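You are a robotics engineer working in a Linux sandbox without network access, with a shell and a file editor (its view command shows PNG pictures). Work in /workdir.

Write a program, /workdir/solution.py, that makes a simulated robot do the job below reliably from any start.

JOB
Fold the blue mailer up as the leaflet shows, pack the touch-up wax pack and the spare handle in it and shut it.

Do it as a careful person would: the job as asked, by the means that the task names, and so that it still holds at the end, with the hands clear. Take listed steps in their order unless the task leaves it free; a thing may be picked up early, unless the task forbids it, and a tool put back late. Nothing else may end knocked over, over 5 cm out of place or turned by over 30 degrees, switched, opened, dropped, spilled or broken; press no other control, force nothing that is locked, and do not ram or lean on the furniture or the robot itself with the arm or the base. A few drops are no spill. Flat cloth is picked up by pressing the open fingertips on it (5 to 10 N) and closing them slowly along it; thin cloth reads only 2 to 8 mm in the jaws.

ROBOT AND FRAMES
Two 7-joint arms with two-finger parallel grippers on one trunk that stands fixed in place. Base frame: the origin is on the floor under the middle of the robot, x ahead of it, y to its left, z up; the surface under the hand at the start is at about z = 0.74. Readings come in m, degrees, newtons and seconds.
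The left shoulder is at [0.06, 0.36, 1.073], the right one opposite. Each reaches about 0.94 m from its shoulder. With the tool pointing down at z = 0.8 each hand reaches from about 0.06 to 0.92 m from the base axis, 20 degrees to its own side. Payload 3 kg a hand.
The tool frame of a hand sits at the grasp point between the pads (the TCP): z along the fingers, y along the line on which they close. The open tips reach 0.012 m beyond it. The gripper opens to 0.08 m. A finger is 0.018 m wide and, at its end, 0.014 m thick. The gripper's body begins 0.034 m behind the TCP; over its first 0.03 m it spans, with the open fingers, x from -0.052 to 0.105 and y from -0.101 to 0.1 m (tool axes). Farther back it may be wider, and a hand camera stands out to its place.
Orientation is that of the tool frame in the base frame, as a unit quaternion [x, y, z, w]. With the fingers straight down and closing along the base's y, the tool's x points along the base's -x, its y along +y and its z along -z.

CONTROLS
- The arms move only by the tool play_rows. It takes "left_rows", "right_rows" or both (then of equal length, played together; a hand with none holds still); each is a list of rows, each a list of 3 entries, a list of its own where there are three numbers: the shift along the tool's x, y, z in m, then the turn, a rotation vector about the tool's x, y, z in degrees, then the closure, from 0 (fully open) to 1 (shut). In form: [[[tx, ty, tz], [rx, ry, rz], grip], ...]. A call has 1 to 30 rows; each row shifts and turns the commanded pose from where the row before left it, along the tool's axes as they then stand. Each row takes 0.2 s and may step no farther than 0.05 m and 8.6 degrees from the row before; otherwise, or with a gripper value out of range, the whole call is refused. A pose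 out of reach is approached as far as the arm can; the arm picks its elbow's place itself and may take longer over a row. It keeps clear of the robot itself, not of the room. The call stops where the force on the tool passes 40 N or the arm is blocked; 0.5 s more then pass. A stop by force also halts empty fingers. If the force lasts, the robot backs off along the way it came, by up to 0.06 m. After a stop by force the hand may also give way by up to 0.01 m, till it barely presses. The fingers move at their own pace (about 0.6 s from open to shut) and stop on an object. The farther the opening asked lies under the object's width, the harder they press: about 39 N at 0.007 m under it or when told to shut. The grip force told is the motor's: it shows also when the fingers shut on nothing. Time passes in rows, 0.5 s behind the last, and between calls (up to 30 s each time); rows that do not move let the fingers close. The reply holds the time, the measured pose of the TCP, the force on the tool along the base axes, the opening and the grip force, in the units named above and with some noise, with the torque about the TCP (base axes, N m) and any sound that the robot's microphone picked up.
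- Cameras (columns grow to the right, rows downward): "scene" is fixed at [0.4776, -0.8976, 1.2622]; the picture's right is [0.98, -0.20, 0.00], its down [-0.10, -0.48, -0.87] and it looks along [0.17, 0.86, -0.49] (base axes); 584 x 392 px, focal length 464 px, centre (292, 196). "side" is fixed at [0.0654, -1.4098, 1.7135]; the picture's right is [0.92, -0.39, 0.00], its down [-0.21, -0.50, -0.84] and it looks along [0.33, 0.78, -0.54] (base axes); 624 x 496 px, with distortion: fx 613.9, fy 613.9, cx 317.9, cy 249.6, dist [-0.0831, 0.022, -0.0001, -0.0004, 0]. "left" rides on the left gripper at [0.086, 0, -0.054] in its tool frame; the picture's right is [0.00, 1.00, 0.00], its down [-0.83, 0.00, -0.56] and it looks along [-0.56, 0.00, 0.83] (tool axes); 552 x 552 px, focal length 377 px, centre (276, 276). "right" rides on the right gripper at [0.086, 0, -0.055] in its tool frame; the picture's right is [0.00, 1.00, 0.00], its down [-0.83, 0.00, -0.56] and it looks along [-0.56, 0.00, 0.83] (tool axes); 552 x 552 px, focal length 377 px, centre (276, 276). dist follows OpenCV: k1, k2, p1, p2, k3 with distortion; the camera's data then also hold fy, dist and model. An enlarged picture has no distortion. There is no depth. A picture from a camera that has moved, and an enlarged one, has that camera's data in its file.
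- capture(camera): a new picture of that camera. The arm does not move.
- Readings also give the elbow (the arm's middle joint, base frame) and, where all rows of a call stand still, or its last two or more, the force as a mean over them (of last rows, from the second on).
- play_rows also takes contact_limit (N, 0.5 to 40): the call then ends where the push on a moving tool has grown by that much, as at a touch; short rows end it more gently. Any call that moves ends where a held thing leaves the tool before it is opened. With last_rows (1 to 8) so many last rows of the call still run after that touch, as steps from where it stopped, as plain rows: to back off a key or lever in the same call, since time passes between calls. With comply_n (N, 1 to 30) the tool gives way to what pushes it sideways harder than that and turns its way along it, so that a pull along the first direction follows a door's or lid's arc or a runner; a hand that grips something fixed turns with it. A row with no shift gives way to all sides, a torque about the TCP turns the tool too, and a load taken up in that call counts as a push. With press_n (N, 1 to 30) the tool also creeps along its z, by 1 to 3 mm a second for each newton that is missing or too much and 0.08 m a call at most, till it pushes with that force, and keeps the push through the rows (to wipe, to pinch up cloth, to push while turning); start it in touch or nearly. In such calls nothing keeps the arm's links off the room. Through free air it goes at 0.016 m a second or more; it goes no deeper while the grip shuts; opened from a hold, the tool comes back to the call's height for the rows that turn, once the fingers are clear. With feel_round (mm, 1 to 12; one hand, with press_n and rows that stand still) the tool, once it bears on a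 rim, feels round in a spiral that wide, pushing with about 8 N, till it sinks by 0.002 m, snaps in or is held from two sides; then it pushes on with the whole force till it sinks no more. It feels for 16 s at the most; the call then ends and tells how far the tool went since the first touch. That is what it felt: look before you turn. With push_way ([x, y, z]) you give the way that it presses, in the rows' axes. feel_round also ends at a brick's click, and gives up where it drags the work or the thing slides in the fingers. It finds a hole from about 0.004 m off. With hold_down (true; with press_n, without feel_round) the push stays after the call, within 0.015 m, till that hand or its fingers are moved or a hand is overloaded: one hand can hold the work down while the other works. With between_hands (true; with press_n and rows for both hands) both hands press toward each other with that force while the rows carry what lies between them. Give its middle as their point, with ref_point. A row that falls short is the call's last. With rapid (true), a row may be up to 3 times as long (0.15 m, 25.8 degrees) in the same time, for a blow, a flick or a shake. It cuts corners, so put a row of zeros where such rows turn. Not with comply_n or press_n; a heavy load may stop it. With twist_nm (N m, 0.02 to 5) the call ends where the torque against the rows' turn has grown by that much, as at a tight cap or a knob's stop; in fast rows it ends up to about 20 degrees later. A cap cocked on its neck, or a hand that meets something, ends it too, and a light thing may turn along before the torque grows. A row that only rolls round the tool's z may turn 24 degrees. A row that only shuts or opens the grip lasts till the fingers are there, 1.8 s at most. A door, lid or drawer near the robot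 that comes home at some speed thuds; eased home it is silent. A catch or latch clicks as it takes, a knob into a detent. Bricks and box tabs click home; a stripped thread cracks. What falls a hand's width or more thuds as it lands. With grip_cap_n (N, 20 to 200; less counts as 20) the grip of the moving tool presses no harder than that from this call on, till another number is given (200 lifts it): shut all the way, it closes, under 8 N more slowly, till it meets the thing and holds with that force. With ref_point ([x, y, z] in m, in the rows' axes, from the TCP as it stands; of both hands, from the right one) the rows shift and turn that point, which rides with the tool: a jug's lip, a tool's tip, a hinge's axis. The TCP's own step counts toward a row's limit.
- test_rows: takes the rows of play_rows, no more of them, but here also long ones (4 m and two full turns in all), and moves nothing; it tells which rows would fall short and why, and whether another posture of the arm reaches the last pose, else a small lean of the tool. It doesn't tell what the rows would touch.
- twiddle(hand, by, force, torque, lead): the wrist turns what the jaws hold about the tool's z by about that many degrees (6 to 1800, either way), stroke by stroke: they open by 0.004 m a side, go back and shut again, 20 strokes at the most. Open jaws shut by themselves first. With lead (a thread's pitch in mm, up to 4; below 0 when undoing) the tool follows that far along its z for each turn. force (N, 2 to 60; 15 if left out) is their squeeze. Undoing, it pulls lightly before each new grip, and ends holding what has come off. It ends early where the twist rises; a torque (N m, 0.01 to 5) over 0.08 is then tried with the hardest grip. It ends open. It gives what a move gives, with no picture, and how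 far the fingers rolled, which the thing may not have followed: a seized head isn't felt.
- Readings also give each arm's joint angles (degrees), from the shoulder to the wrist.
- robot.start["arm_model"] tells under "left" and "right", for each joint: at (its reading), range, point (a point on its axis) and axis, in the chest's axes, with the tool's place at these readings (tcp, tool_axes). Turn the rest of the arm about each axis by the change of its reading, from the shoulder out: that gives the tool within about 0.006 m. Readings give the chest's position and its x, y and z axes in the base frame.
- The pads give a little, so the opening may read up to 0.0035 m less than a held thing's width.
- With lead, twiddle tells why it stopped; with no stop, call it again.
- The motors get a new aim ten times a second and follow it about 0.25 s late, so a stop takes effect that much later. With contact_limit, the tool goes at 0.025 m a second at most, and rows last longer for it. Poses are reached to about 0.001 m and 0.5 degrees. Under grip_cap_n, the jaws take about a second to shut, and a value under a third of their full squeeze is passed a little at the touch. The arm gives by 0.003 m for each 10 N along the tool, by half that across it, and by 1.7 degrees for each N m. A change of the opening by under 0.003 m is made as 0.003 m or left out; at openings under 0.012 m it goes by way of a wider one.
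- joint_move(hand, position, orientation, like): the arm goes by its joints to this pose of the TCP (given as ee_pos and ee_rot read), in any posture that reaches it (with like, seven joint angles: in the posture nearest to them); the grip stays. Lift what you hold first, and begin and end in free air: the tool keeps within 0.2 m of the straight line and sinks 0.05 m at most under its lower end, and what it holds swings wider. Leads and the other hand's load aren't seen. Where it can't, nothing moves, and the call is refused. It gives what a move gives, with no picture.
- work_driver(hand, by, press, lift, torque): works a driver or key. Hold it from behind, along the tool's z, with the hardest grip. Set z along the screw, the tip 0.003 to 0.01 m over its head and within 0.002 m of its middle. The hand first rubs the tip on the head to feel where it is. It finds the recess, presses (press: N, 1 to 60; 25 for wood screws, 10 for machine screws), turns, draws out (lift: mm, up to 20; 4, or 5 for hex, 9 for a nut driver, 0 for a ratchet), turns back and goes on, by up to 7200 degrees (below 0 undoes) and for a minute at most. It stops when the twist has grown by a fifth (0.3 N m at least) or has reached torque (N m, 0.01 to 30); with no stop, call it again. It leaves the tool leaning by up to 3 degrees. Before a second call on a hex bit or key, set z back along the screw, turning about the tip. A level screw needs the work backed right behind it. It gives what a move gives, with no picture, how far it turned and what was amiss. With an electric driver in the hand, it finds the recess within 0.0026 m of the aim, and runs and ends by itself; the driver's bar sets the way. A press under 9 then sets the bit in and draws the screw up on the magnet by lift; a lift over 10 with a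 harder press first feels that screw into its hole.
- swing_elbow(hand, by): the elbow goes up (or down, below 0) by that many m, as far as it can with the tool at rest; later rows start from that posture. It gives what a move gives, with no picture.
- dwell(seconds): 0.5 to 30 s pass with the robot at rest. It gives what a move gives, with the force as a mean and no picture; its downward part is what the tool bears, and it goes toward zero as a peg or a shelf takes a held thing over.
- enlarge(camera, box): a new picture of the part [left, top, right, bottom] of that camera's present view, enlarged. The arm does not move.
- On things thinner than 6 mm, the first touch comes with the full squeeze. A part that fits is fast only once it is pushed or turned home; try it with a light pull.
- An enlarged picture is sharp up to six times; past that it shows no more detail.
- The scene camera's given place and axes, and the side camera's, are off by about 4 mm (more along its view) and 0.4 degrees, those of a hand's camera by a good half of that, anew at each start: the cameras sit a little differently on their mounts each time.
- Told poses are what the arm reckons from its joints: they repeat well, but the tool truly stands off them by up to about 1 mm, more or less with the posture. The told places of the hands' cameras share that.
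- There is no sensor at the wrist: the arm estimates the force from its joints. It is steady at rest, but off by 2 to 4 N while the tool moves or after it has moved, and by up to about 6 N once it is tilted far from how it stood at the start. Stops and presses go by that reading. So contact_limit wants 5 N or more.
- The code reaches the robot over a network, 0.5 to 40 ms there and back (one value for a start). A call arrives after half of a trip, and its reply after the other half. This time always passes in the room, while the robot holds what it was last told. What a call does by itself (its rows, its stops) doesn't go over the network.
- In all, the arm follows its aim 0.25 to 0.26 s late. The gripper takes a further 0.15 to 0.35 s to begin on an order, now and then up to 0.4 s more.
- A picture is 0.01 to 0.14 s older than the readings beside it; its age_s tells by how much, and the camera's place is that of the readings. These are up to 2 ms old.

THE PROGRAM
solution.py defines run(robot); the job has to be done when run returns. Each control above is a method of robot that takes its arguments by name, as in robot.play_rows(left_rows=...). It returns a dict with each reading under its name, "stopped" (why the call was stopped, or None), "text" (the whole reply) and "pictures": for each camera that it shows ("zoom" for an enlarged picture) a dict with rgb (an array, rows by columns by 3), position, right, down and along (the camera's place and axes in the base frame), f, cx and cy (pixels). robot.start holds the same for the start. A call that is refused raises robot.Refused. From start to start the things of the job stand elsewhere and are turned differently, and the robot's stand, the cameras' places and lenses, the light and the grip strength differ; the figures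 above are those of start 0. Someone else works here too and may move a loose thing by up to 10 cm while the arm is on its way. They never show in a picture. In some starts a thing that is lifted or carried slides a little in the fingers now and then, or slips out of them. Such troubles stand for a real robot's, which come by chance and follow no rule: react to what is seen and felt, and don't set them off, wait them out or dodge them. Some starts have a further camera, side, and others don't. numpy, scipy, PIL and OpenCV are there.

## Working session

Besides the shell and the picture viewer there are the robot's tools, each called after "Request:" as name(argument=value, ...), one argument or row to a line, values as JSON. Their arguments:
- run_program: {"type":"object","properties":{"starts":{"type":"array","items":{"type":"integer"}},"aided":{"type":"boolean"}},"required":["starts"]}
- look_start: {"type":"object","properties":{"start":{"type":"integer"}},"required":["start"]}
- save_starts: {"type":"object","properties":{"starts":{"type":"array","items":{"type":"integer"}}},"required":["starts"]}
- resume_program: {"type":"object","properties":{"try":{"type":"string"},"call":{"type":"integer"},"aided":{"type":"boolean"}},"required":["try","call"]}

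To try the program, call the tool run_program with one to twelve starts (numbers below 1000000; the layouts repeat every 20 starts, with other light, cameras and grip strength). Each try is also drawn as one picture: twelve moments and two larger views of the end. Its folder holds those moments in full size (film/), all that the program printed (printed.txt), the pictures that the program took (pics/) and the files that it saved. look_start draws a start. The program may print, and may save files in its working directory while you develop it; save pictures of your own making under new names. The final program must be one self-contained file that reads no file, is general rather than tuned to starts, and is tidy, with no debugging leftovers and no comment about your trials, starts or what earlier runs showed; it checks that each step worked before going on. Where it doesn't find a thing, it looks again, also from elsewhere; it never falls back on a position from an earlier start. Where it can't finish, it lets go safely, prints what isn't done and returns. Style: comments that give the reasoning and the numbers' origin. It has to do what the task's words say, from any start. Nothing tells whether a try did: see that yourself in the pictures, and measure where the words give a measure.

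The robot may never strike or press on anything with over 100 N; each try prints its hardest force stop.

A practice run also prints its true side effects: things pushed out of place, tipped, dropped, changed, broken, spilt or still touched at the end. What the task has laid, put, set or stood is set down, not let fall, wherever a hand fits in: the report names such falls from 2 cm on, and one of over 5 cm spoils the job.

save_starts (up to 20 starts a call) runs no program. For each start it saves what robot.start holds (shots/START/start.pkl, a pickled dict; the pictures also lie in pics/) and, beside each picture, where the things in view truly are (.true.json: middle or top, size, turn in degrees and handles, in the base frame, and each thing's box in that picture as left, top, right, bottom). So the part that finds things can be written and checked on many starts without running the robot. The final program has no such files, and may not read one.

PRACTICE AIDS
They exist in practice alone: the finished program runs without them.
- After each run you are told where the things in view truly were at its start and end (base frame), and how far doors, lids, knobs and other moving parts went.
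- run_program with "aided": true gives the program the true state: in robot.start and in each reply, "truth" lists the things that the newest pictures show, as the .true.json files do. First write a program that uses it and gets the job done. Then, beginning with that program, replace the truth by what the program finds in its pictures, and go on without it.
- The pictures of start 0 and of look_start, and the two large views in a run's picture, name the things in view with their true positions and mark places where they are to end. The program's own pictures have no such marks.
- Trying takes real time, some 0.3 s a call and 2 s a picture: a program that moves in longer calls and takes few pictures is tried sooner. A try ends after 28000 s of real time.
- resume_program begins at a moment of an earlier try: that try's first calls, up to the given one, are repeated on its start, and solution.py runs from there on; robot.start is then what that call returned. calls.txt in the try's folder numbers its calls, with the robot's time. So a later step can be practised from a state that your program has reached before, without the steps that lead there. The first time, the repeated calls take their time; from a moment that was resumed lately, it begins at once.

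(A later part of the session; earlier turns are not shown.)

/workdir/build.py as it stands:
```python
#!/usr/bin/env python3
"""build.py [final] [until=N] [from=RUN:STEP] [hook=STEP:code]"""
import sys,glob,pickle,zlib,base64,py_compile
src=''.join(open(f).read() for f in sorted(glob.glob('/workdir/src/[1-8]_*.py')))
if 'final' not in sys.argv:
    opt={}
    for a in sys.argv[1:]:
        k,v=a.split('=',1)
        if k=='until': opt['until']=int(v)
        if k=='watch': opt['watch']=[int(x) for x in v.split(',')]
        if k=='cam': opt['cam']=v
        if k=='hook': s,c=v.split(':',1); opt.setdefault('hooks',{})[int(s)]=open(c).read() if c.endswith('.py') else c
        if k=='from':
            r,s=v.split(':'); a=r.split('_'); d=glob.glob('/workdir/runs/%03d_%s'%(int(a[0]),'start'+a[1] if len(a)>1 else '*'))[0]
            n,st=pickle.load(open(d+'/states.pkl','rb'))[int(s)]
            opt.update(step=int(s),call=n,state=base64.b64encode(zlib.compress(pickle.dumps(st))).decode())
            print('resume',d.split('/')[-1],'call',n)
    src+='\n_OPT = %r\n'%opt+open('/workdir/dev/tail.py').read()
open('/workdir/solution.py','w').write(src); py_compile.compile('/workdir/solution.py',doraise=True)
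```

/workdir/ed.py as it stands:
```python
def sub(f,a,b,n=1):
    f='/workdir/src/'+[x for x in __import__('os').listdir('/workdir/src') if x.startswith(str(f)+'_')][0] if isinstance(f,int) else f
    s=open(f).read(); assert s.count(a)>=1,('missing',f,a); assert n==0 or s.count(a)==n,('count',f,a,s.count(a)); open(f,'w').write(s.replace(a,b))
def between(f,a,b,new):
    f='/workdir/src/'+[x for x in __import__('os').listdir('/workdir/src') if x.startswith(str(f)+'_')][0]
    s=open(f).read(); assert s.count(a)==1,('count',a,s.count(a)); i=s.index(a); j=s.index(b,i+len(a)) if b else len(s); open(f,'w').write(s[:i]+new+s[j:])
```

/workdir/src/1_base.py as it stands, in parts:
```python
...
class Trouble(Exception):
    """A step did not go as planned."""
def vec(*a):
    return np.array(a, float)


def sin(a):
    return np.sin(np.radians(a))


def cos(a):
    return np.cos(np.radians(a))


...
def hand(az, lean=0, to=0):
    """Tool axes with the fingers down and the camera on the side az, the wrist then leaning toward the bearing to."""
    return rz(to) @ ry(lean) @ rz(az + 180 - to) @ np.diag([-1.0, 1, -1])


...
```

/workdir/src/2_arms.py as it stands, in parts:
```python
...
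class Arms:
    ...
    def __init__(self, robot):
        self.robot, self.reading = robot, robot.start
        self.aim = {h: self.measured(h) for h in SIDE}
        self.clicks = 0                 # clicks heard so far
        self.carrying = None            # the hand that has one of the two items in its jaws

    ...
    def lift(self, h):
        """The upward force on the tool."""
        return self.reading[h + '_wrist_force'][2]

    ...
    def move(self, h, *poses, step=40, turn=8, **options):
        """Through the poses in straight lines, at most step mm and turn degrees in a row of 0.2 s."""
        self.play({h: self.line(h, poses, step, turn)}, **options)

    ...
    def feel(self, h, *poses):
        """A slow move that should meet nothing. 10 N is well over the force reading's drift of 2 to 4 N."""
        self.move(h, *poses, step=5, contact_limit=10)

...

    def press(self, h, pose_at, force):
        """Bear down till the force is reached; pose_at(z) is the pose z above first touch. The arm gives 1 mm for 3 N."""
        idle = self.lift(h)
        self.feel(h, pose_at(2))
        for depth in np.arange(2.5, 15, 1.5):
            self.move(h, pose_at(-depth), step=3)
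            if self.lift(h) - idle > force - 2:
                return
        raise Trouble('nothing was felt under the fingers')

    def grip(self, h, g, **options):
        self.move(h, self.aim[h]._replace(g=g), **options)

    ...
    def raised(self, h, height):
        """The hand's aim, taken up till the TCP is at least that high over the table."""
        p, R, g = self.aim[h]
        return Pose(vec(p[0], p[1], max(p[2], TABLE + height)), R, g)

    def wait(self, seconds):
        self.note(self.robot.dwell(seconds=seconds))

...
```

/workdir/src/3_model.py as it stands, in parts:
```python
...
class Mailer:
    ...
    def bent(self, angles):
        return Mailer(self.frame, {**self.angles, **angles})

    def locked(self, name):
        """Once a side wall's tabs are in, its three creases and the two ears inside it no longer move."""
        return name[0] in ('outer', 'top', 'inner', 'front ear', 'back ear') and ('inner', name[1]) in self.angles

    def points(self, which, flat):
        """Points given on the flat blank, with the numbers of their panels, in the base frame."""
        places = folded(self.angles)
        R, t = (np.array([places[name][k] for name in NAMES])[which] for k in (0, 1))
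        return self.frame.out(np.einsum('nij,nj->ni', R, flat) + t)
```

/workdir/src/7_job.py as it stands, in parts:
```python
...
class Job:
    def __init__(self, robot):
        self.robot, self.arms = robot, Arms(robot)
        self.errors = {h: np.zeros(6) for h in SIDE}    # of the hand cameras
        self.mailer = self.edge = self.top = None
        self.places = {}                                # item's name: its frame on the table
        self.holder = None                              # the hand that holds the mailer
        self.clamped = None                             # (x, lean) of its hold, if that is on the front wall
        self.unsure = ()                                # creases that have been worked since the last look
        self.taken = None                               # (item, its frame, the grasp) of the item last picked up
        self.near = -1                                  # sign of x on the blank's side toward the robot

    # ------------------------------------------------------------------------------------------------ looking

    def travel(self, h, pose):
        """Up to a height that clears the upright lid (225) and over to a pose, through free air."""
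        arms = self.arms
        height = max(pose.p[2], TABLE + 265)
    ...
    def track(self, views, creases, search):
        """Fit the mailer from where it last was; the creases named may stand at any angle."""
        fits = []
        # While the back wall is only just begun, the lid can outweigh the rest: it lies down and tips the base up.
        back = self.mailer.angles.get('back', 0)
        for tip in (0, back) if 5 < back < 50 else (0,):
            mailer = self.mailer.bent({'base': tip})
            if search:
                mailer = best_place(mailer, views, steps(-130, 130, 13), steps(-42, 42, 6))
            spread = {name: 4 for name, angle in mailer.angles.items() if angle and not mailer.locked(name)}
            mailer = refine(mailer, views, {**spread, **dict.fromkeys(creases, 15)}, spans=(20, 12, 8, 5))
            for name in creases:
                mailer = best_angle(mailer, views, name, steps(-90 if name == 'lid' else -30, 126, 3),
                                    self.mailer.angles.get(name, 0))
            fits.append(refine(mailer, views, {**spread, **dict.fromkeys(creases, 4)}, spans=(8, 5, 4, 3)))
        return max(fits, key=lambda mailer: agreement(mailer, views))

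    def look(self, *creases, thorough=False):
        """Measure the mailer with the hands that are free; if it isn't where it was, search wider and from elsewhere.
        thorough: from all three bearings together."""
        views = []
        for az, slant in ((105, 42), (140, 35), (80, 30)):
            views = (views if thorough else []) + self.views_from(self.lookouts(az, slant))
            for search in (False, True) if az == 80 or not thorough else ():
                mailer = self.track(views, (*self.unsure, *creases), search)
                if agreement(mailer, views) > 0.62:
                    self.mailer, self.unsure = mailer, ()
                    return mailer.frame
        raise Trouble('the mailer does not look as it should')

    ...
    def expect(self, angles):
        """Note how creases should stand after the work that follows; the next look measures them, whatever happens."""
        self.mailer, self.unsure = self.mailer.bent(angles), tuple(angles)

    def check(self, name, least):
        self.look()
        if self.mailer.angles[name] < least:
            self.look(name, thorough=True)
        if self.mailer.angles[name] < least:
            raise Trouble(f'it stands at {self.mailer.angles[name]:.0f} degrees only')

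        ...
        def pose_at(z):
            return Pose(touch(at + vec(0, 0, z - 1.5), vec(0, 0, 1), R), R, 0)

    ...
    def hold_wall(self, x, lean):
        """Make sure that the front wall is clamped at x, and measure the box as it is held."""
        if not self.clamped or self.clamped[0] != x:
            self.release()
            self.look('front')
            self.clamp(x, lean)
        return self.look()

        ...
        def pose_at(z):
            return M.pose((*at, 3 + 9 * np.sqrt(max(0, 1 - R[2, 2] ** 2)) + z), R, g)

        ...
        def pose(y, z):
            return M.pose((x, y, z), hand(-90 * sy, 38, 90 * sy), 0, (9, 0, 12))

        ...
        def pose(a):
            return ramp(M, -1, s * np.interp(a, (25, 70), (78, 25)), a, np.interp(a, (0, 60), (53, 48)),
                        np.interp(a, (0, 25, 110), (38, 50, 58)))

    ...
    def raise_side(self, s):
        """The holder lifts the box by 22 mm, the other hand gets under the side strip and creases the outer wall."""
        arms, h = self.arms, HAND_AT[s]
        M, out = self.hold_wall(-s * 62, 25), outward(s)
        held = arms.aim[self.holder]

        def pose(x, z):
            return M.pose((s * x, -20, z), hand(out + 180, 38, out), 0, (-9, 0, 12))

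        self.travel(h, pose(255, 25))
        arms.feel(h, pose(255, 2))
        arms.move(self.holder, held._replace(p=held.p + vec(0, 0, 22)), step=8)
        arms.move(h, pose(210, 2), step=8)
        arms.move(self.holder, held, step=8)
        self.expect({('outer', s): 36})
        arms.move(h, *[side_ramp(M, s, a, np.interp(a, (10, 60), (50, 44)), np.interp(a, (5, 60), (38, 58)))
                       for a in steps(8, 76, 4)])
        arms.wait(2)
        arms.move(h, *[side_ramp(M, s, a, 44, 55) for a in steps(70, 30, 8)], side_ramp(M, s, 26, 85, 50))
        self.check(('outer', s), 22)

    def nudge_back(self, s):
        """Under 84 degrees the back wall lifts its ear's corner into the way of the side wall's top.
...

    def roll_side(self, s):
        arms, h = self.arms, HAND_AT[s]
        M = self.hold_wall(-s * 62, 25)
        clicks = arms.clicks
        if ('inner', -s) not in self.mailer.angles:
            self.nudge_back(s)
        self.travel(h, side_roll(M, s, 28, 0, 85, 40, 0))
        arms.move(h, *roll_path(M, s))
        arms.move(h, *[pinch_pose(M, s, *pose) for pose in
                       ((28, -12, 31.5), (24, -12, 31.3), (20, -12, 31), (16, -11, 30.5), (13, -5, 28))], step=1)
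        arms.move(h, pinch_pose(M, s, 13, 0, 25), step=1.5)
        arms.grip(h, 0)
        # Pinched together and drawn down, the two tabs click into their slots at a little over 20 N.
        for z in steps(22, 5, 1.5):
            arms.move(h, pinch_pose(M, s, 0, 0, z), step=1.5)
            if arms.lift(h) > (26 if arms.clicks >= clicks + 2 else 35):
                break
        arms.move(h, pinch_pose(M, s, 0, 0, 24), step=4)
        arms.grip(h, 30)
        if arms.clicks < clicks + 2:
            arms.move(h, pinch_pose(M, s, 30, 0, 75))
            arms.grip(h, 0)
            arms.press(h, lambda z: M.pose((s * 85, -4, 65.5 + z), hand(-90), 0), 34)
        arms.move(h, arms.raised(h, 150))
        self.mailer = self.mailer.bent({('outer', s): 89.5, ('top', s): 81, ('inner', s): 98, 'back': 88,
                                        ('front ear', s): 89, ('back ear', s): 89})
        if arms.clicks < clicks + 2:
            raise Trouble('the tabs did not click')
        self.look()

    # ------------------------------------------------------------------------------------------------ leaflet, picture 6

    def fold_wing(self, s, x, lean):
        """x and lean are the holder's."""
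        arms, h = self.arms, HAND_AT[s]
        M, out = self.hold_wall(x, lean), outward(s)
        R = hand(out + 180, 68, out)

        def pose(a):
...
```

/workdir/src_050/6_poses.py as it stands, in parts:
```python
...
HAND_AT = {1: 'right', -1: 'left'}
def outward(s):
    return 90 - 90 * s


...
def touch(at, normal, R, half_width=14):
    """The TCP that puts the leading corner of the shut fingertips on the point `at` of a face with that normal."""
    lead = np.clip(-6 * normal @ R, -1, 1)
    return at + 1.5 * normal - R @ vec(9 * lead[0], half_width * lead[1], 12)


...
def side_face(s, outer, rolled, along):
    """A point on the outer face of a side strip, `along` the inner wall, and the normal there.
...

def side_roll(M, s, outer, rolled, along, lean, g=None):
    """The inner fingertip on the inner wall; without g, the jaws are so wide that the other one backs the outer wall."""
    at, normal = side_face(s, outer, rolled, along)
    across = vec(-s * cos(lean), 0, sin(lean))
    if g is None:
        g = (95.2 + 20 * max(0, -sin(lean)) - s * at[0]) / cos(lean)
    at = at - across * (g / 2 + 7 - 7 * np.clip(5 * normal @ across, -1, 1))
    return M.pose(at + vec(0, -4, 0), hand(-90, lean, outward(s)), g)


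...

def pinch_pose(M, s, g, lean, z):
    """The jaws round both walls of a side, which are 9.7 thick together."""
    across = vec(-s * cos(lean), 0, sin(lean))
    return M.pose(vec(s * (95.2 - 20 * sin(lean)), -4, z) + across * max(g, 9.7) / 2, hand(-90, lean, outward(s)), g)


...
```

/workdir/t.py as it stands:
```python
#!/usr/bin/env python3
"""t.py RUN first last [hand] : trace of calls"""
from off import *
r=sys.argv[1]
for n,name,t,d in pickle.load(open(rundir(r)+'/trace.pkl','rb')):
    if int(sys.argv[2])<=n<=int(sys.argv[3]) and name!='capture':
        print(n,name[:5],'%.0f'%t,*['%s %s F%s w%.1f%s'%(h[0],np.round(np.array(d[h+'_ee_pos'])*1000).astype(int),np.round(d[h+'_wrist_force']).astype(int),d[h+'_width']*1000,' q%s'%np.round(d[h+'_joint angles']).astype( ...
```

```bash
cd /workdir && cat > x/p1.py <<'EOF'
from ed import *
between(3,"    def locked(self, name):","    def points(self","")
sub(7,"if angle and not mailer.locked(name)}","if angle and not self.locked(name)}")
sub(7,"""        self.near = -1                                  # sign of x on the blank's side toward the robot
""","""        self.near = -1                                  # sign of x on the blank's side toward the robot
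        self.latched = set()                            # signs of the sides whose tabs are in their slots

    def locked(self, name):
        \"\"\"Once a side wall's tabs are in, its three creases and the two ears inside it no longer move.\"\"\"
        return name[0] in ('outer', 'top', 'inner', 'front ear', 'back ear') and name[1] in self.latched
""")
between(2,"    def press(self, h, pose_at, force):","    def grip(self",'''    def bear(self, h, force):
        """Go on down till the upward force reads that much. The arm gives 1 mm for 2 to 3 N."""
        for _ in range(14):
            if self.lift(h) > force:
                return
            self.move(h, self.aim[h]._replace(p=self.aim[h].p - vec(0, 0, 1.5)))
        raise Trouble('nothing was felt under the hand')

    def press(self, h, pose_at, force):
        """Touch down and press with that force; pose_at(z) is the pose z above first touch."""
        idle = self.lift(h)
        self.feel(h, pose_at(2))
        self.move(h, pose_at(-2.5), step=3)
        self.bear(h, idle + force - 2)

''')
between(6,"def side_roll(M, s, outer","def pinch_pose",'''def side_roll(M, s, total, g=None, along=None):
    """The inner fingertip on the inner wall when that has turned by total: first the whole strip stands up, then the
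    wall rolls over and down while the other fingertip backs the outer wall. Toward the end the hand leans inward, which
    lifts the inner fingertip: it then pushes the wall sideways instead of jamming the tabs on the floor."""
    lean = np.interp(total, (90, 180, 240), (40, 28, -12))
    at, normal = side_face(s, min(total, 90), max(total - 90, 0),
                           along or np.interp(total, (30, 90, 180, 246), (48, 42, 38, 42)))
    across = vec(-s * cos(lean), 0, sin(lean))
    if g is None:
        backing = (95.2 + 20 * max(0, -sin(lean)) - s * at[0]) / cos(lean)
        g = np.interp(total, (40, 90, 150), (0, 44, 52)) if total < 180 else backing
    at = at - across * (g / 2 + 7 - 7 * np.clip(5 * normal @ across, -1, 1))
    return M.pose(at + vec(0, -4, 0), hand(-90, lean, outward(s)), g)


''')
between(7,"    def roll_side(self, s):","    # ------------------------------------------------------------------------------------------------ leaflet, picture 6",'''    def roll_over(self, s):
        """Take the side strip, from wherever it stands, to where both its walls are between the jaws, 13 apart."""
        arms, h, M = self.arms, HAND_AT[s], self.mailer.frame
        total = sum(self.mailer.angles.get((name, s), 0) for name in ('outer', 'top', 'inner'))
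        if total < 110:
            total = min(total, 80) - 8
            self.travel(h, side_roll(M, s, total, 0, 85))
        else:
            total = min(total - 15, 235)
            astride = side_roll(M, s, total, 70)
            self.travel(h, astride._replace(p=astride.p + vec(0, 0, 70)))
            arms.feel(h, astride)
        self.mailer = self.mailer.bent({('top', s): 56})
        self.expect({('outer', s): 82, ('inner', s): 65})           # what it springs back to if it is let go
        arms.move(h, *[side_roll(M, s, a) for a in (*range(0, 89, 4), *range(90, 180, 6), *range(180, 247, 3)) if a >= total])
        arms.move(h, *[pinch_pose(M, s, *pose) for pose in
                       ((28, -12, 31.5), (24, -12, 31.3), (20, -12, 31), (16, -11, 30.5), (13, -5, 28))], step=1)
        arms.move(h, pinch_pose(M, s, 13, 0, 24), step=1.5)

    def roll_side(self, s):
        """The tabs end up standing on the floor beside their slots. Only the shut jaws get them right over these, but
        then the walls are clamped too tightly to slide. So the palm presses on the wall's top, and the jaws shut and open."""
        arms, h = self.arms, HAND_AT[s]
        self.hold_wall(-s * 62, 25)
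        if not arms.clicks:
            if not self.latched:
                self.nudge_back(s)
            self.roll_over(s)
            arms.bear(h, 5)
            for _ in range(3):
                arms.grip(h, 0)
                arms.bear(h, 12 if arms.clicks else 25)
                arms.wait(2)
                arms.grip(h, 14)
                if arms.clicks:
                    break
            arms.move(h, pinch_pose(self.mailer.frame, s, 14, 0, 26), step=4)
            arms.grip(h, 40)
            arms.move(h, arms.raised(h, 150))
        if not arms.clicks:
            raise Trouble('the tabs did not click')
        self.latched.add(s)
        self.mailer, self.unsure = self.mailer.bent({('outer', s): 89.5, ('top', s): 81, ('inner', s): 98, 'back': 88,
                                                     ('front ear', s): 89, ('back ear', s): 89}), ()
        self.look()

''')
sub(7,"""        self.check(('outer', s), 22)
""","""        self.check(('outer', s), 22)
        arms.clicks = 0
""")
sub(2,"self.clicks = 0                 # clicks heard so far","self.clicks = 0                 # counts the clicks that are heard")
sub(7,"""        views = []
        for az, slant in ((105, 42)""","""        views = []
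        for az, slant in ((105, 42)""")
EOF
./r x/p1.py && ./build.py from=53_8:12 until=15
```

```text
resume 053_start8 call 316
```

```bash
cd /workdir && ./build.py from=53_8:12
```

```text
resume 053_start8 call 316
```

Request:
resume_program(
  try="053_start8",
  call=316,
  aided=true,
)

```text
start 8: the program ran to its end; ended at 1034 s after 323 calls; force stops 0; side effects: none; picture: runs/058_start8/film.png
truly, at the start (base frame, m): blue mailer middle [0.679, 0.167, 0.741], turned 136.0 degrees; touch-up wax pack middle [0.68, -0.315, 0.749], turned 66.0 degrees; blue mailer inside top [0.676, 0.164, 0.743], turned 136.0 degrees; spare handle middle [0.838, 0.312, 0.749], turned -75.0 degrees; blue mailer tuck flap middle [0.508, -0.01, 0.741], turned to -0.0 degrees (shut 90.0, open 0.0); blue mailer left lid wing middle [0.637, -0.026, 0.741], turned to 0.0 degrees (shut 90.0, open 0.0); blue mailer lid middle [0.563, 0.047, 0.741], turned to -0.0 degrees (shut 90.0, open 0.0); blue mailer left back ear middle [0.703, 0.028, 0.741], turned to 0.0 degrees (shut 90.0, open 0.0); blue mailer back wall middle [0.62, 0.106, 0.741], turned to -0.0 degrees (shut 90.0, open 0.0); blue mailer right lid wing middle [0.488, 0.119, 0.741], turned to -0.0 degrees (shut 90.0, open 0.0); blue mailer right back ear middle [0.54, 0.187, 0.741], turned to 0.0 degrees (shut 90.0, open 0.0); blue mailer left outer wall middle [0.768, 0.081, 0.741], turned to -0.0 degrees (shut 90.0, open 0.0); blue mailer left wall top middle [0.793, 0.057, 0.741], turned to 0.0 degrees (shut 90.0, open 0.0); blue mailer left inner wall middle [0.816, 0.034, 0.741], turned to 0.0 degrees (shut 90.0, open 0.0)
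truly, at the end (base frame, m): blue mailer middle [0.64, -0.006, 0.741], turned -91.0 degrees; touch-up wax pack middle [0.65, -0.009, 0.752], turned 90.0 degrees; spare handle middle [0.611, -0.004, 0.752], turned 88.0 degrees; blue mailer right wall top middle [0.639, -0.097, 0.803], turned to 81.2 degrees (shut 90.0, open 0.0); blue mailer left wall top middle [0.641, 0.084, 0.803], turned to 80.2 degrees (shut 90.0, open 0.0); blue mailer right lid wing middle [0.64, -0.087, 0.778], turned to 93.7 degrees (shut 90.0, open 0.0); blue mailer right outer wall middle [0.639, -0.1, 0.772], turned to 89.6 degrees (shut 90.0, open 0.0); blue mailer right inner wall middle [0.639, -0.093, 0.774], turned to 98.0 degrees (shut 90.0, open 0.0); blue mailer left lid wing middle [0.642, 0.075, 0.778], turned to 92.5 degrees (shut 90.0, open 0.0); blue mailer left outer wall middle [0.641, 0.087, 0.772], turned to 89.6 degrees (shut 90.0, open 0.0); blue mailer left inner wall middle [0.641, 0.08, 0.774], turned to 99.0 degrees (shut 90.0, open 0.0); blue mailer left front ear middle [0.61, 0.084, 0.771], turned to 89.5 degrees (shut 90.0, open 0.0); blue mailer left back ear middle [0.671, 0.083, 0.77], turned to 89.5 degrees (shut 90.0, open 0.0); blue mailer lid middle [0.64, -0.006, 0.8], turned to 91.4 degrees (shut 90.0, open 0.0); blue mailer front wall middle [0.586, -0.006, 0.772], turned to 89.2 degrees (shut 90.0, open 0.0); blue mailer tuck flap middle [0.589, -0.006, 0.771], turned to 88.2 degrees (shut 90.0, open 0.0)
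truly, parts that move: blue mailer tuck flap turns from 90 (shut) to 0 (open) degrees: -0 at the start, -1.8 to 117 on the way, 88.2 at the end; blue mailer left lid wing turns from 90 (shut) to 0 (open) degrees: 0 at the start, -0.1 to 161.1 on the way, 92.5 at the end; blue mailer lid turns from 90 (shut) to 0 (open) degrees: -0 at the start, -106.3 to 91.4 on the way, 91.4 at the end; blue mailer left back ear turns from 90 (shut) to 0 (open) degrees: 0 at the start, 0 to 90 on the way, 89.5 at the end; blue mailer back wall turns from 90 (shut) to 0 (open) degrees: -0 at the start, -0 to 92.3 on the way, 91.1 at the end; blue mailer right lid wing turns from 90 (shut) to 0 (open) degrees: -0 at the start, -0.5 to 163.1 on the way, 93.7 at the end; blue mailer right back ear turns from 90 (shut) to 0 (open) degrees: 0 at the start, 0 to 90 on the way, 89.5 at the end; blue mailer left outer wall turns from 90 (shut) to 0 (open) degrees: -0 at the start, -0 to 90.4 on the way, 89.6 at the end
rolling the left side wall in: the left hand fell short of its aim
packing the handle: stopped in row 17 (left hand): the held thing left
The mailer is folded, packed and shut.
```

```bash
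cd /workdir && ./L - 70 | cut -c1-200
```

```text
/workdir/runs/058_start8
== 12 rolling the right side wall in  #316 t=526 peak=3
  v0 0.92 0s (638.9 0.8 -89.5) err[-1.6 -1.3 0.2] F89 L6(3) B72 be+86 be-84 fe-88 fe+87 o+36
  STOP #329 stopped in row 11 (right hand): the held thing left the tool; the commanded pose is now th [0.4 1.2 1.8] [ 1.4 -1.7  1.3]
  #330 heard: click, click
  v1 0.86 0s (639.2 2.5 -90.0) err[-2.6 -0.8 -0.0] F89 L5 B88 be+89 be-84 fe-88 fe+89 o+90 t+81 i+98
== 13 raising the left side wall  #347 t=586 peak=14
  v2,3 0.82 1s (638.7 0.2 -90.1) err[-0.6 -1.3 -0.1] F90 L5 B88 be+89 be-85 fe-88 fe+89 o+90 t+81 i+98
  v4 0.85 0s (638.7 -1.0 -90.1) err[0.8 -1.3 -0.1] F89 L5 B87 be+89 be-83 fe-86 fe+89 o+90 t+81 i+98
  v5 0.94 0s (639.0 -3.0 -90.7) err[1.8 -1.3 -0.6] F88 L5 B88 be+89 be-82 fe-85 fe+89 o+90 t+81 i+98
  v6 0.92 0s (638.9 -3.3 -90.4) err[1.3 -1.3 -0.2] F88 L6 B87 be+89 be-82 fe-85 fe+89 o+90 t+81 i+98 o-36
== 14 rolling the left side wall in  #379 t=636 peak=16
  v7 0.92 0s (638.9 -3.3 -90.4) err[1.3 -1.3 -0.2] F89 L6 B87 be+89 be-82 fe-85 fe+89 o+90 t+81 i+98 o-36
  STOP #385 stopped in row 24 (left hand): the held thing left the tool; the commanded pose is now the [-0.2  1.6  2.2] [ 0.5 -0.2  0.5]
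  STOP #387 stopped in row 1 (left hand): the held thing left the tool; the commanded pose is now the  [-0.5  1.4  1.6] [ 0.4 -0.7  1.4]
  #401 heard: click, click
PRINT rolling the left side wall in: the left hand fell short of its aim
  v8,9 0.77 1s (640.0 -4.6 -90.5) err[0.6 0.3 -0.2] F90 L2 B90 be+89 be-83 fe-84(90) fe+89 o+90 t+81 i+98 o-85(90) t-55(80) i-72(99)
  v10 0.79 0s (640.6 -4.8 -90.2) err[0.9 0.7 0.1] F91 L3 B89 be+89 be-83 fe-84(90) fe+89 o+90 t+81 i+98 o-92 t-55(80) i-72
  v11 0.88 0s (640.2 -7.4 -90.6) err[2.7 -0.7 -0.1] F88 L4 B90 be+89 be-82 fe-81(90) fe+89 o+90 t+81 i+98 o-91 t-55(80) i-72(99)
  v12 0.88 0s (640.2 -7.4 -90.7) err[2.7 -0.8 -0.2] F89 L4 B90 be+89 be-89 fe-89 fe+89 o+90 t+81 i+98 o-90 t-81 i-98
== 15 folding the left wing  #433 t=714 peak=28
  v13 0.87 0s (640.2 -7.4 -90.7) err[2.7 -0.7 -0.2] F88 L4 B90 be+89 be-89 fe-89 fe+89 o+90 t+81 i+98 o-90 t-81 i-98
  v14 0.90 0s (640.1 -6.8 -90.6) err[1.9 -0.8 -0.3] F89 L3 B90 be+89 be-89 fe-89 fe+89 o+90 t+81 i+98 o-90 t-81 i-98 w-93
== 16 folding the right wing  #445 t=746 peak=6
  v15,16 0.76 0s (640.5 -5.4 -90.5) err[0.4 -0.2 -0.2] F89 L2 B90 be+89 be-89 fe-89 fe+89 o+90 t+81 i+98 o-90 t-81 i-98 w-92
  v17 0.82 0s (640.3 -2.3 -90.6) err[-2.8 -0.7 -0.6] F90 L2 B90 be+89 be-89 fe-89 fe+89 o+90 t+81 i+98 o-90 t-81 i-98 w-91
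  v18 0.86 0s (639.1 -0.9 -90.1) err[-3.3 -1.0 0.4] F89 L2 B90 be+89 be-89 fe-89 fe+89 o+90 t+81 i+98 o-90 t-81 i-98 w-92
  v19 0.87 0s (638.9 -1.3 -90.3) err[-3.3 -1.2 0.3] F89 L3 B89 be+89 be-89 fe-89 fe+89 o+90 t+81 i+98 o-90 t-81 i-98 w-91 w+93
== 17 folding the tuck flap  #477 t=798 peak=5
  v20 0.87 0s (638.9 -1.3 -90.3) err[-3.3 -1.1 0.3] F89 L3 B89 be+89 be-89 fe-89 fe+89 o+90 t+81 i+98 o-90 t-81 i-98 w-91 w+93
  v21,22 0.76 1s (639.8 -4.7 -90.7) err[-0.3 -0.2 -0.0] F89 L-61 B90 be+89 be-89 fe-89 fe+89 o+90 t+81 i+98 o-90 t-81 i-98 w-92 w+94 T60
== 18 packing the wax pack  #500 t=834 peak=8
  v23,24 0.76 0s (639.8 -5.4 -90.6) err[0.4 -0.2 0.0] F89 L-61 B91 be+89 be-89 fe-89 fe+89 o+90 t+81 i+98 o-90 t-81 i-98 w-91 w+95 T60
  v25 wax pack (718.8 -420.5 -0.3) 0.95 ([0.719, -0.421, 0.749], 0.0)
  v26 0.85 0s (640.0 -6.4 -90.4) err[1.4 -0.1 0.4] F89 L-62 B91 be+89 be-89 fe-89 fe+89 o+90 t+81 i+98 o-90 t-81 i-98 w-91 w+96 T60
== 19 packing the handle  #525 t=870 peak=3
  v28,29 0.76 0s (640.1 -5.7 -90.6) err[0.7 0.1 0.0] F89 L-61 B91 be+89 be-89 fe-89 fe+89 o+90 t+81 i+98 o-90 t-81 i-98 w-91 w+95 T60
  v30 handle (792.9 408.1 -6.7) 0.71 ([0.789, 0.407, 0.749], -6.0)
  v31 handle (793.3 406.8 -5.8) 0.73 ([0.789, 0.407, 0.749], -6.0)
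  STOP #544 stopped in row 17 (left hand): the held thing left the tool; the commanded pose is now the [0.6 1.9 1.7] [-0.3 -0.8  0.9]
PRINT packing the handle: stopped in row 17 (left hand): the held thing left the tool; the commanded pose 
  v32,33 0.77 0s (640.0 -5.6 -90.6) err[0.6 0.1 0.0] F89 L-61 B90 be+89 be-89 fe-89 fe+89 o+90 t+81 i+98 o-90 t-81 i-98 w-91 w+95 T60
  v34,35,36,37 handle (627.7 293.3 70.1) 0.89 ([0.628, 0.293, 0.749], 70.0)
  v38 handle (630.2 295.1 67.9) 0.69 ([0.628, 0.293, 0.749], 70.0)
  v39 handle (630.5 294.7 68.5) 0.70 ([0.628, 0.293, 0.749], 70.0)
  STOP #576 stopped in row 1 (left hand): the held thing left the tool; the commanded pose is now the  [0.7 0.2 1.5] [0. 0. 1.]
  v40 0.85 0s (639.5 -1.8 -90.5) err[-3.2 -0.5 0.3] F90 L-61 B89 be+89 be-89 fe-89 fe+89 o+90 t+81 i+98 o-90 t-81 i-98 w-93 w+93 T61
== 20 shutting the lid  #589 t=954 peak=4
  v42,43 0.76 0s (639.5 -4.7 -90.6) err[-0.3 -0.1 0.3] F89 L-61 B90 be+89 be-89 fe-89 fe+89 o+90 t+81 i+98 o-90 t-81 i-98 w-92 w+94 T60
  v44 0.84 0s (639.3 -1.9 -90.6) err[-3.1 -0.7 0.3] F90 L-61 B89 be+89 be-89 fe-89 fe+89 o+90 t+81 i+98 o-90 t-81 i-98 w-93 w+93 T60
  v45 0.82 0s (639.4 -1.8 -90.6) err[-3.3 -0.6 0.3] F90 L-62 B89 be+89 be-89 fe-89 fe+89 o+90 t+81 i+98 o-90 t-81 i-98 w-95(92) w+93 T60
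  v46 0.65 0s (641.2 -2.1 -91.5) err[-3.0 1.2 -0.7] F89 L19 B90 be+89 be-89 fe-89 fe+89 o+90 t+81 i+98 o-90 t-81 i-98 w-95(92) w+93 T60
  STOP #624 stopped in row 6 (right hand): the held thing left the tool; the commanded pose is now the [0.5 1.9 2.2] [-0.9  0.3  2. ]
  v47,48 0.72 1s (640.0 -3.8 -90.5) err[-2.6 -0.0 0.1] F89 L107 B90 be+89 be-89 fe-89 fe+89 o+90 t+81 i+98 o-90 t-81 i-98 w-96(92) w+93 T90
PRINT The mailer is folded, packed and shut.
END #639 t=1034 peak=19 cpu=10
```

```bash
cd /workdir && ./t.py 58 326 344 right "A=right outer wall,right wall top,right inner wall,back wall"; ./t.py 58 384 412 left "A=left outer wall,left wall top,left inner wall,back wall"; ./t.py 58 538 547 left;  ./t.py 58 570 586 left
```

```text
326 play_ 547 r [ 637 -246  813] F[0 1 3] w0.0 34.7 1.3 1.3 83.9
327 play_ 554 r [636 -79 811] F[0 0 4] w50.8 90.4 68.7 12.0 83.4
328 play_ 561 r [636 -81 781] F[ 0 -1  3] w30.1 90.3 98.3 57.6 85.8
329 play_ 564 r [637 -89 781] F[ 1 -2  1] w11.2 90.4 70.7 109.1 85.8
330 play_ 565 r [636 -89 780] F[ 1 -2  0] w13.9 89.6 80.2 99.0 87.8
331 play_ 566 r [636 -88 776] F[ 0 -1  0] w13.9 89.6 80.2 99.0 87.9
332 play_ 567 r [636 -88 774] F[-1  0  2] w13.9 89.6 80.2 99.0 87.9
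333 play_ 568 r [636 -88 773] F[-1 -1  1] w13.9 89.6 80.2 99.0 87.9
334 play_ 569 r [635 -88 772] F[ 0 -1  2] w14.0 89.6 80.2 99.0 87.9
335 play_ 569 r [636 -88 771] F[-1 -1  4] w14.0 89.6 80.2 99.0 88.0
336 play_ 570 r [636 -88 771] F[-2 -2  6] w14.0 89.7 80.2 99.0 88.0
337 play_ 571 r [636 -89 771] F[ 0 -3  9] w9.4 90.2 81.0 99.4 88.0
338 play_ 572 r [636 -89 771] F[-2 -4 13] w9.4 90.2 81.0 99.4 88.0
339 dwell 574 r [636 -89 771] F[ 0 -3 12] w9.4 90.2 81.0 99.4 88.0
340 play_ 576 r [636 -90 771] F[0 1 2] w14.2 89.6 81.1 98.2 88.0
341 play_ 577 r [635 -88 778] F[-1 -2 -1] w14.2 89.6 81.1 98.2 88.0
342 play_ 578 r [635 -88 778] F[-1 -2 -1] w40.3 89.6 81.1 98.2 88.0
343 play_ 580 r [635 -87 890] F[-1 -1  0] w40.3 89.6 81.1 98.2 None
344 play_ 583 r [ 614 -164 1057] F[0 0 1] w79.9 None 81.1 98.2 88.0
384 play_ 649 l [636  77 814] F[0 3 5] w52.6 90.4 62.7 11.7 None
385 play_ 656 l [636  79 782] F[0 2 2] w30.8 90.4 99.2 53.9 None
386 play_ 657 l [636  78 782] F[1 3 3] w31.0 90.4 99.2 53.9 None
387 play_ 658 l [636  79 782] F[0 1 2] w27.7 90.4 99.2 57.9 None
388 play_ 661 l [636  85 782] F[-2  1  9] w14.0 90.4 69.9 103.9 None
389 play_ 662 l [636  86 778] F[2 0 5] w13.3 89.6 71.3 102.6 None
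390 play_ 664 l [637  87 778] F[0 2 5] w9.4 90.1 74.0 106.2 None
391 play_ 665 l [637  86 778] F[0 3 8] w9.4 90.3 74.0 106.2 None
392 play_ 665 l [637  87 778] F[1 2 9] w9.4 90.2 74.1 106.1 None
393 play_ 666 l [637  86 778] F[-3  3 15] w9.4 90.3 74.1 106.1 None
394 play_ 667 l [637  86 778] F[-2  5 16] w9.4 90.3 74.2 106.0 None
395 play_ 668 l [637  86 778] F[-4  4 20] w9.4 90.3 74.4 105.8 None
396 play_ 668 l [637  86 778] F[-3  6 23] w9.4 90.3 74.6 105.6 None
397 play_ 669 l [638  86 778] F[-7  6 26] w9.4 90.3 75.0 105.3 None
398 dwell 672 l [638  86 778] F[-4  4 23] w9.4 90.3 76.7 103.6 None
399 play_ 674 l [638  87 778] F[ 1 -1  0] w14.2 89.6 78.0 101.1 None
400 play_ 675 l [638  87 778] F[1 0 0] w9.4 89.9 79.8 100.5 None
401 play_ 675 l [638  87 778] F[-8  7 26] w9.4 90.4 79.5 100.8 None
402 dwell 678 l [638  86 777] F[-3  6 26] w9.4 90.4 79.9 100.5 None
403 play_ 680 l [638  86 777] F[0 0 1] w14.4 89.6 80.1 99.1 None
404 play_ 682 l [636  86 834] F[0 0 0] w14.4 89.6 80.1 99.1 None
405 play_ 684 l [636  86 904] F[1 0 0] w14.4 None 80.1 99.1 89.1
406 play_ 685 l [ 636   86 1006] F[0 2 0] w14.4 None None 99.1 89.2
407 play_ 686 l [ 636   86 1005] F[0 2 1] w14.4 None None 99.1 89.2
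408 play_ 688 l [ 635   86 1005] F[0 2 1] w14.4 None 80.1 None 89.2
409 play_ 690 l [ 636   86 1005] F[0 2 1] w14.4 89.6 80.1 99.1 None
410 play_ 690 l [ 636   86 1005] F[0 2 1] w14.4 89.6 80.1 99.1 None
411 play_ 694 l [ 615  163 1057] F[ 0 -1  2] w79.9 None 80.1 None 89.2
412 play_ 695 l [ 615  160 1057] F[1 0 2] w79.9 None 80.1 None 89.2
539 play_ 886 l [791 394 787] F[0 2 1] w25.9
540 play_ 888 l [791 395 762] F[-1  1  1] w25.9
541 play_ 889 l [791 395 762] F[-1  1  1] w8.1
542 play_ 890 l [791 395 762] F[-1  1  1] w5.8
543 play_ 891 l [791 395 762] F[-1  1  1] w5.9
544 play_ 894 l [626 274 793] F[1 2 2] w0.0
545 dwell 896 l [627 274 793] F[1 2 2] w0.0
546 play_ 898 l [615 273 862] F[1 1 0] w0.0
547 play_ 899 l [ 616  273 1005] F[0 1 0] w0.0
570 play_ 928 l [643 290 832] F[-1  1  1] w79.6
571 dwell 929 l [643 290 832] F[-1  1  1] w79.6
573 play_ 931 l [643 290 787] F[0 1 2] w48.2
574 play_ 932 l [643 290 762] F[1 0 2] w25.6
575 play_ 933 l [643 290 762] F[1 0 2] w9.7
576 play_ 935 l [643 290 762] F[1 0 2] w5.2
577 play_ 936 l [643 290 762] F[1 0 1] w5.2
578 play_ 937 l [644 290 762] F[1 0 2] w5.6
579 play_ 940 l [625 195 887] F[0 1 0] w5.6
580 dwell 941 l [626 195 887] F[0 0 0] w5.6
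582 play_ 944 l [623  -1 836] F[0 0 0] w5.6
583 play_ 947 l [623  -1 776] F[0 1 2] w5.4
584 play_ 948 l [623  -1 777] F[0 1 2] w12.4
585 play_ 950 l [616  -1 821] F[-1  1  1] w12.4
586 play_ 952 l [ 639   27 1006] F[-1  1  2] w79.9
```

View /workdir/runs/058_start8/film.png

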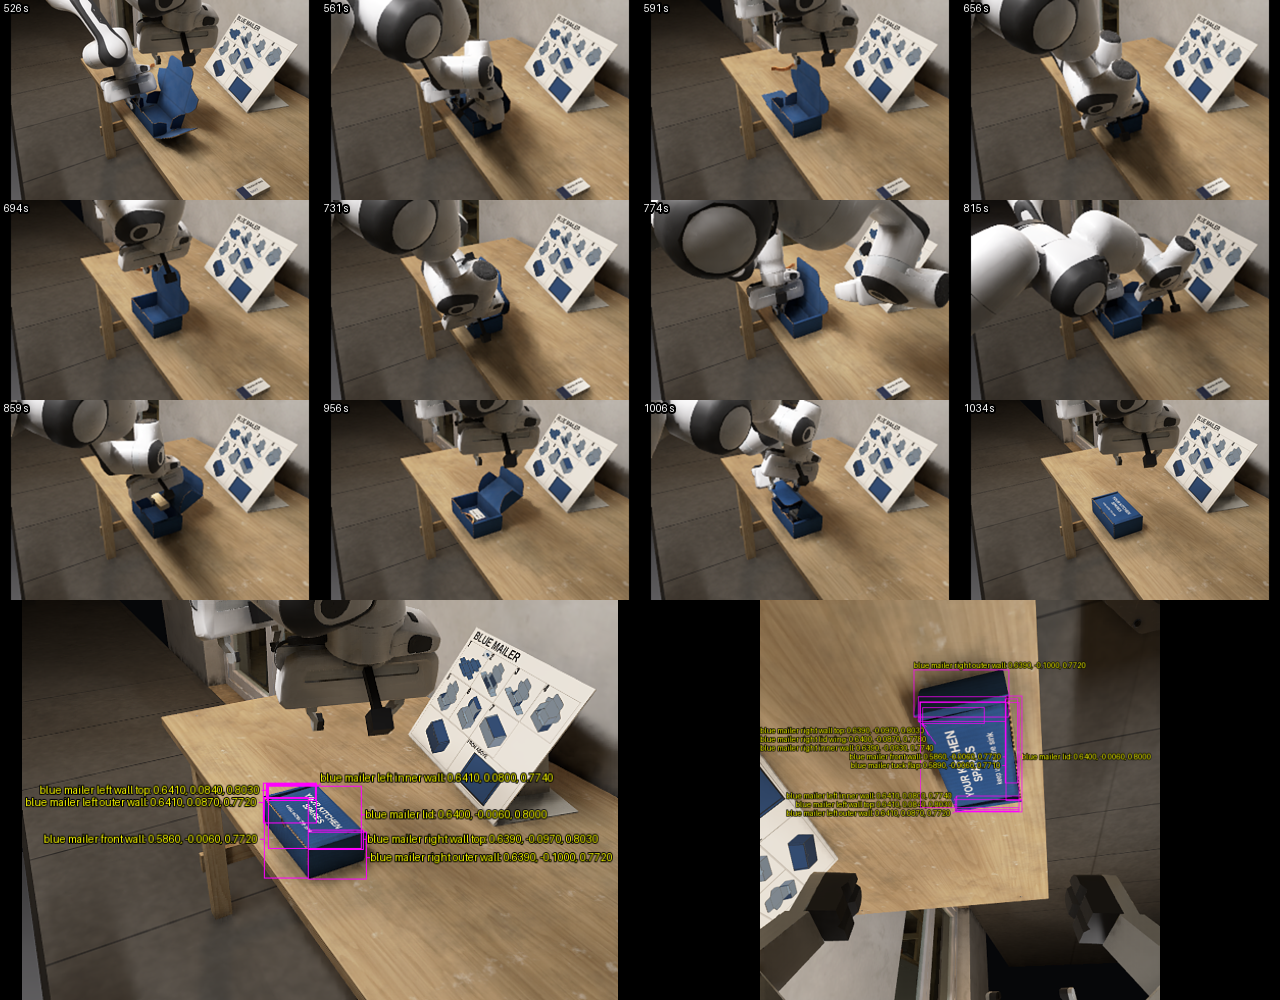

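```bash
cd /workdir && cat p.py v.py | head -40; ./p.py 2 552 58:27 58:41 58:47 58:48
```

```text
#!/usr/bin/env python3
"""p.py cols w RUN:k ... raw hand pictures by shot number"""
from off import *
ims=[]
for a in sys.argv[3:]:
    r,k=a.split(':'); fs=[f for f in sorted(glob.glob(rundir(r)+'/pics/*.png'),key=lambda f:int(os.path.basename(f).split('_')[0])) if '/000_' not in f and f[-8:-4] in('left','ight')]
    im=cv2.imread(fs[int(k)]); cv2.putText(im,a,(4,22),0,0.8,(0,255,255),2); ims.append(im)
tile(ims,int(sys.argv[1]),int(sys.argv[2]))
#!/usr/bin/env python3
"""v.py RUN cols width k1 k2 a-b ... : views with the fit drawn in (RUN - = last)"""
from off import *
r=sys.argv[1]; S=shots(r); ks=[]
for a in sys.argv[4:]:
    if a=='raw': continue
    ks+=list(range(int(a.split('-')[0]),int(a.split('-')[-1])+1))
ims=[]
for k in ks:
    if k>=len(S): continue
    s=S[k]; w=int(sys.argv[3])
    im=cv2.imread(s['file']) if 'raw' in sys.argv else draw(view(s),model(s.get('fit') or s['prior']),2 if w>600 else 1)
    im=cv2.resize(im,(w,w),interpolation=cv2.INTER_AREA); cv2.putText(im,'%d %s'%(k,s['h'][0]),(4,18),0,0.6,(0,255,255),2); ims.append(im)
tile(ims,int(sys.argv[2]))
```

View /workdir/view/a.png

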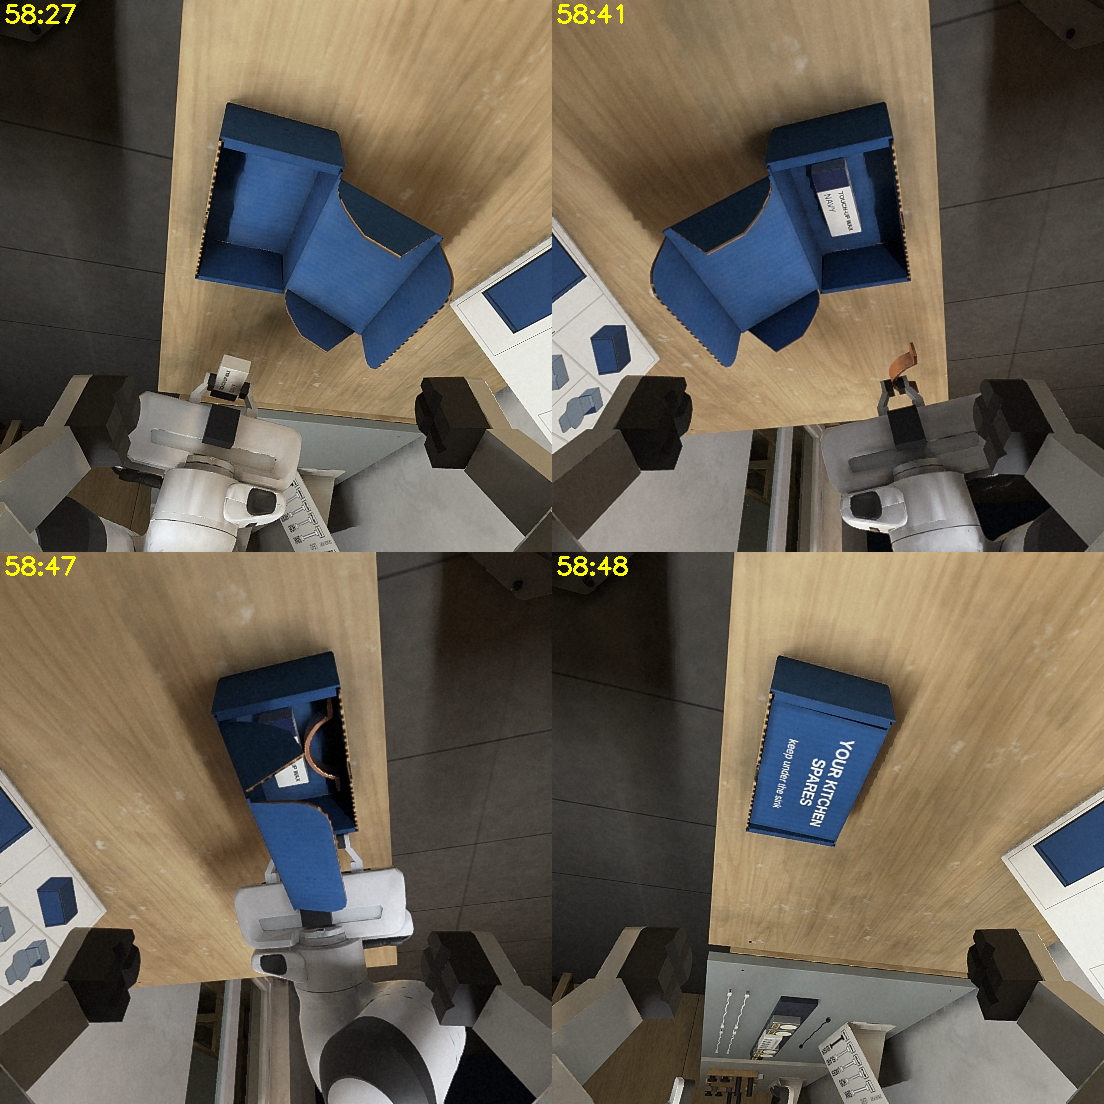

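```bash
cd /workdir && ./v.py 58 2 500 27 41 raw
```

```text
(no output)
```

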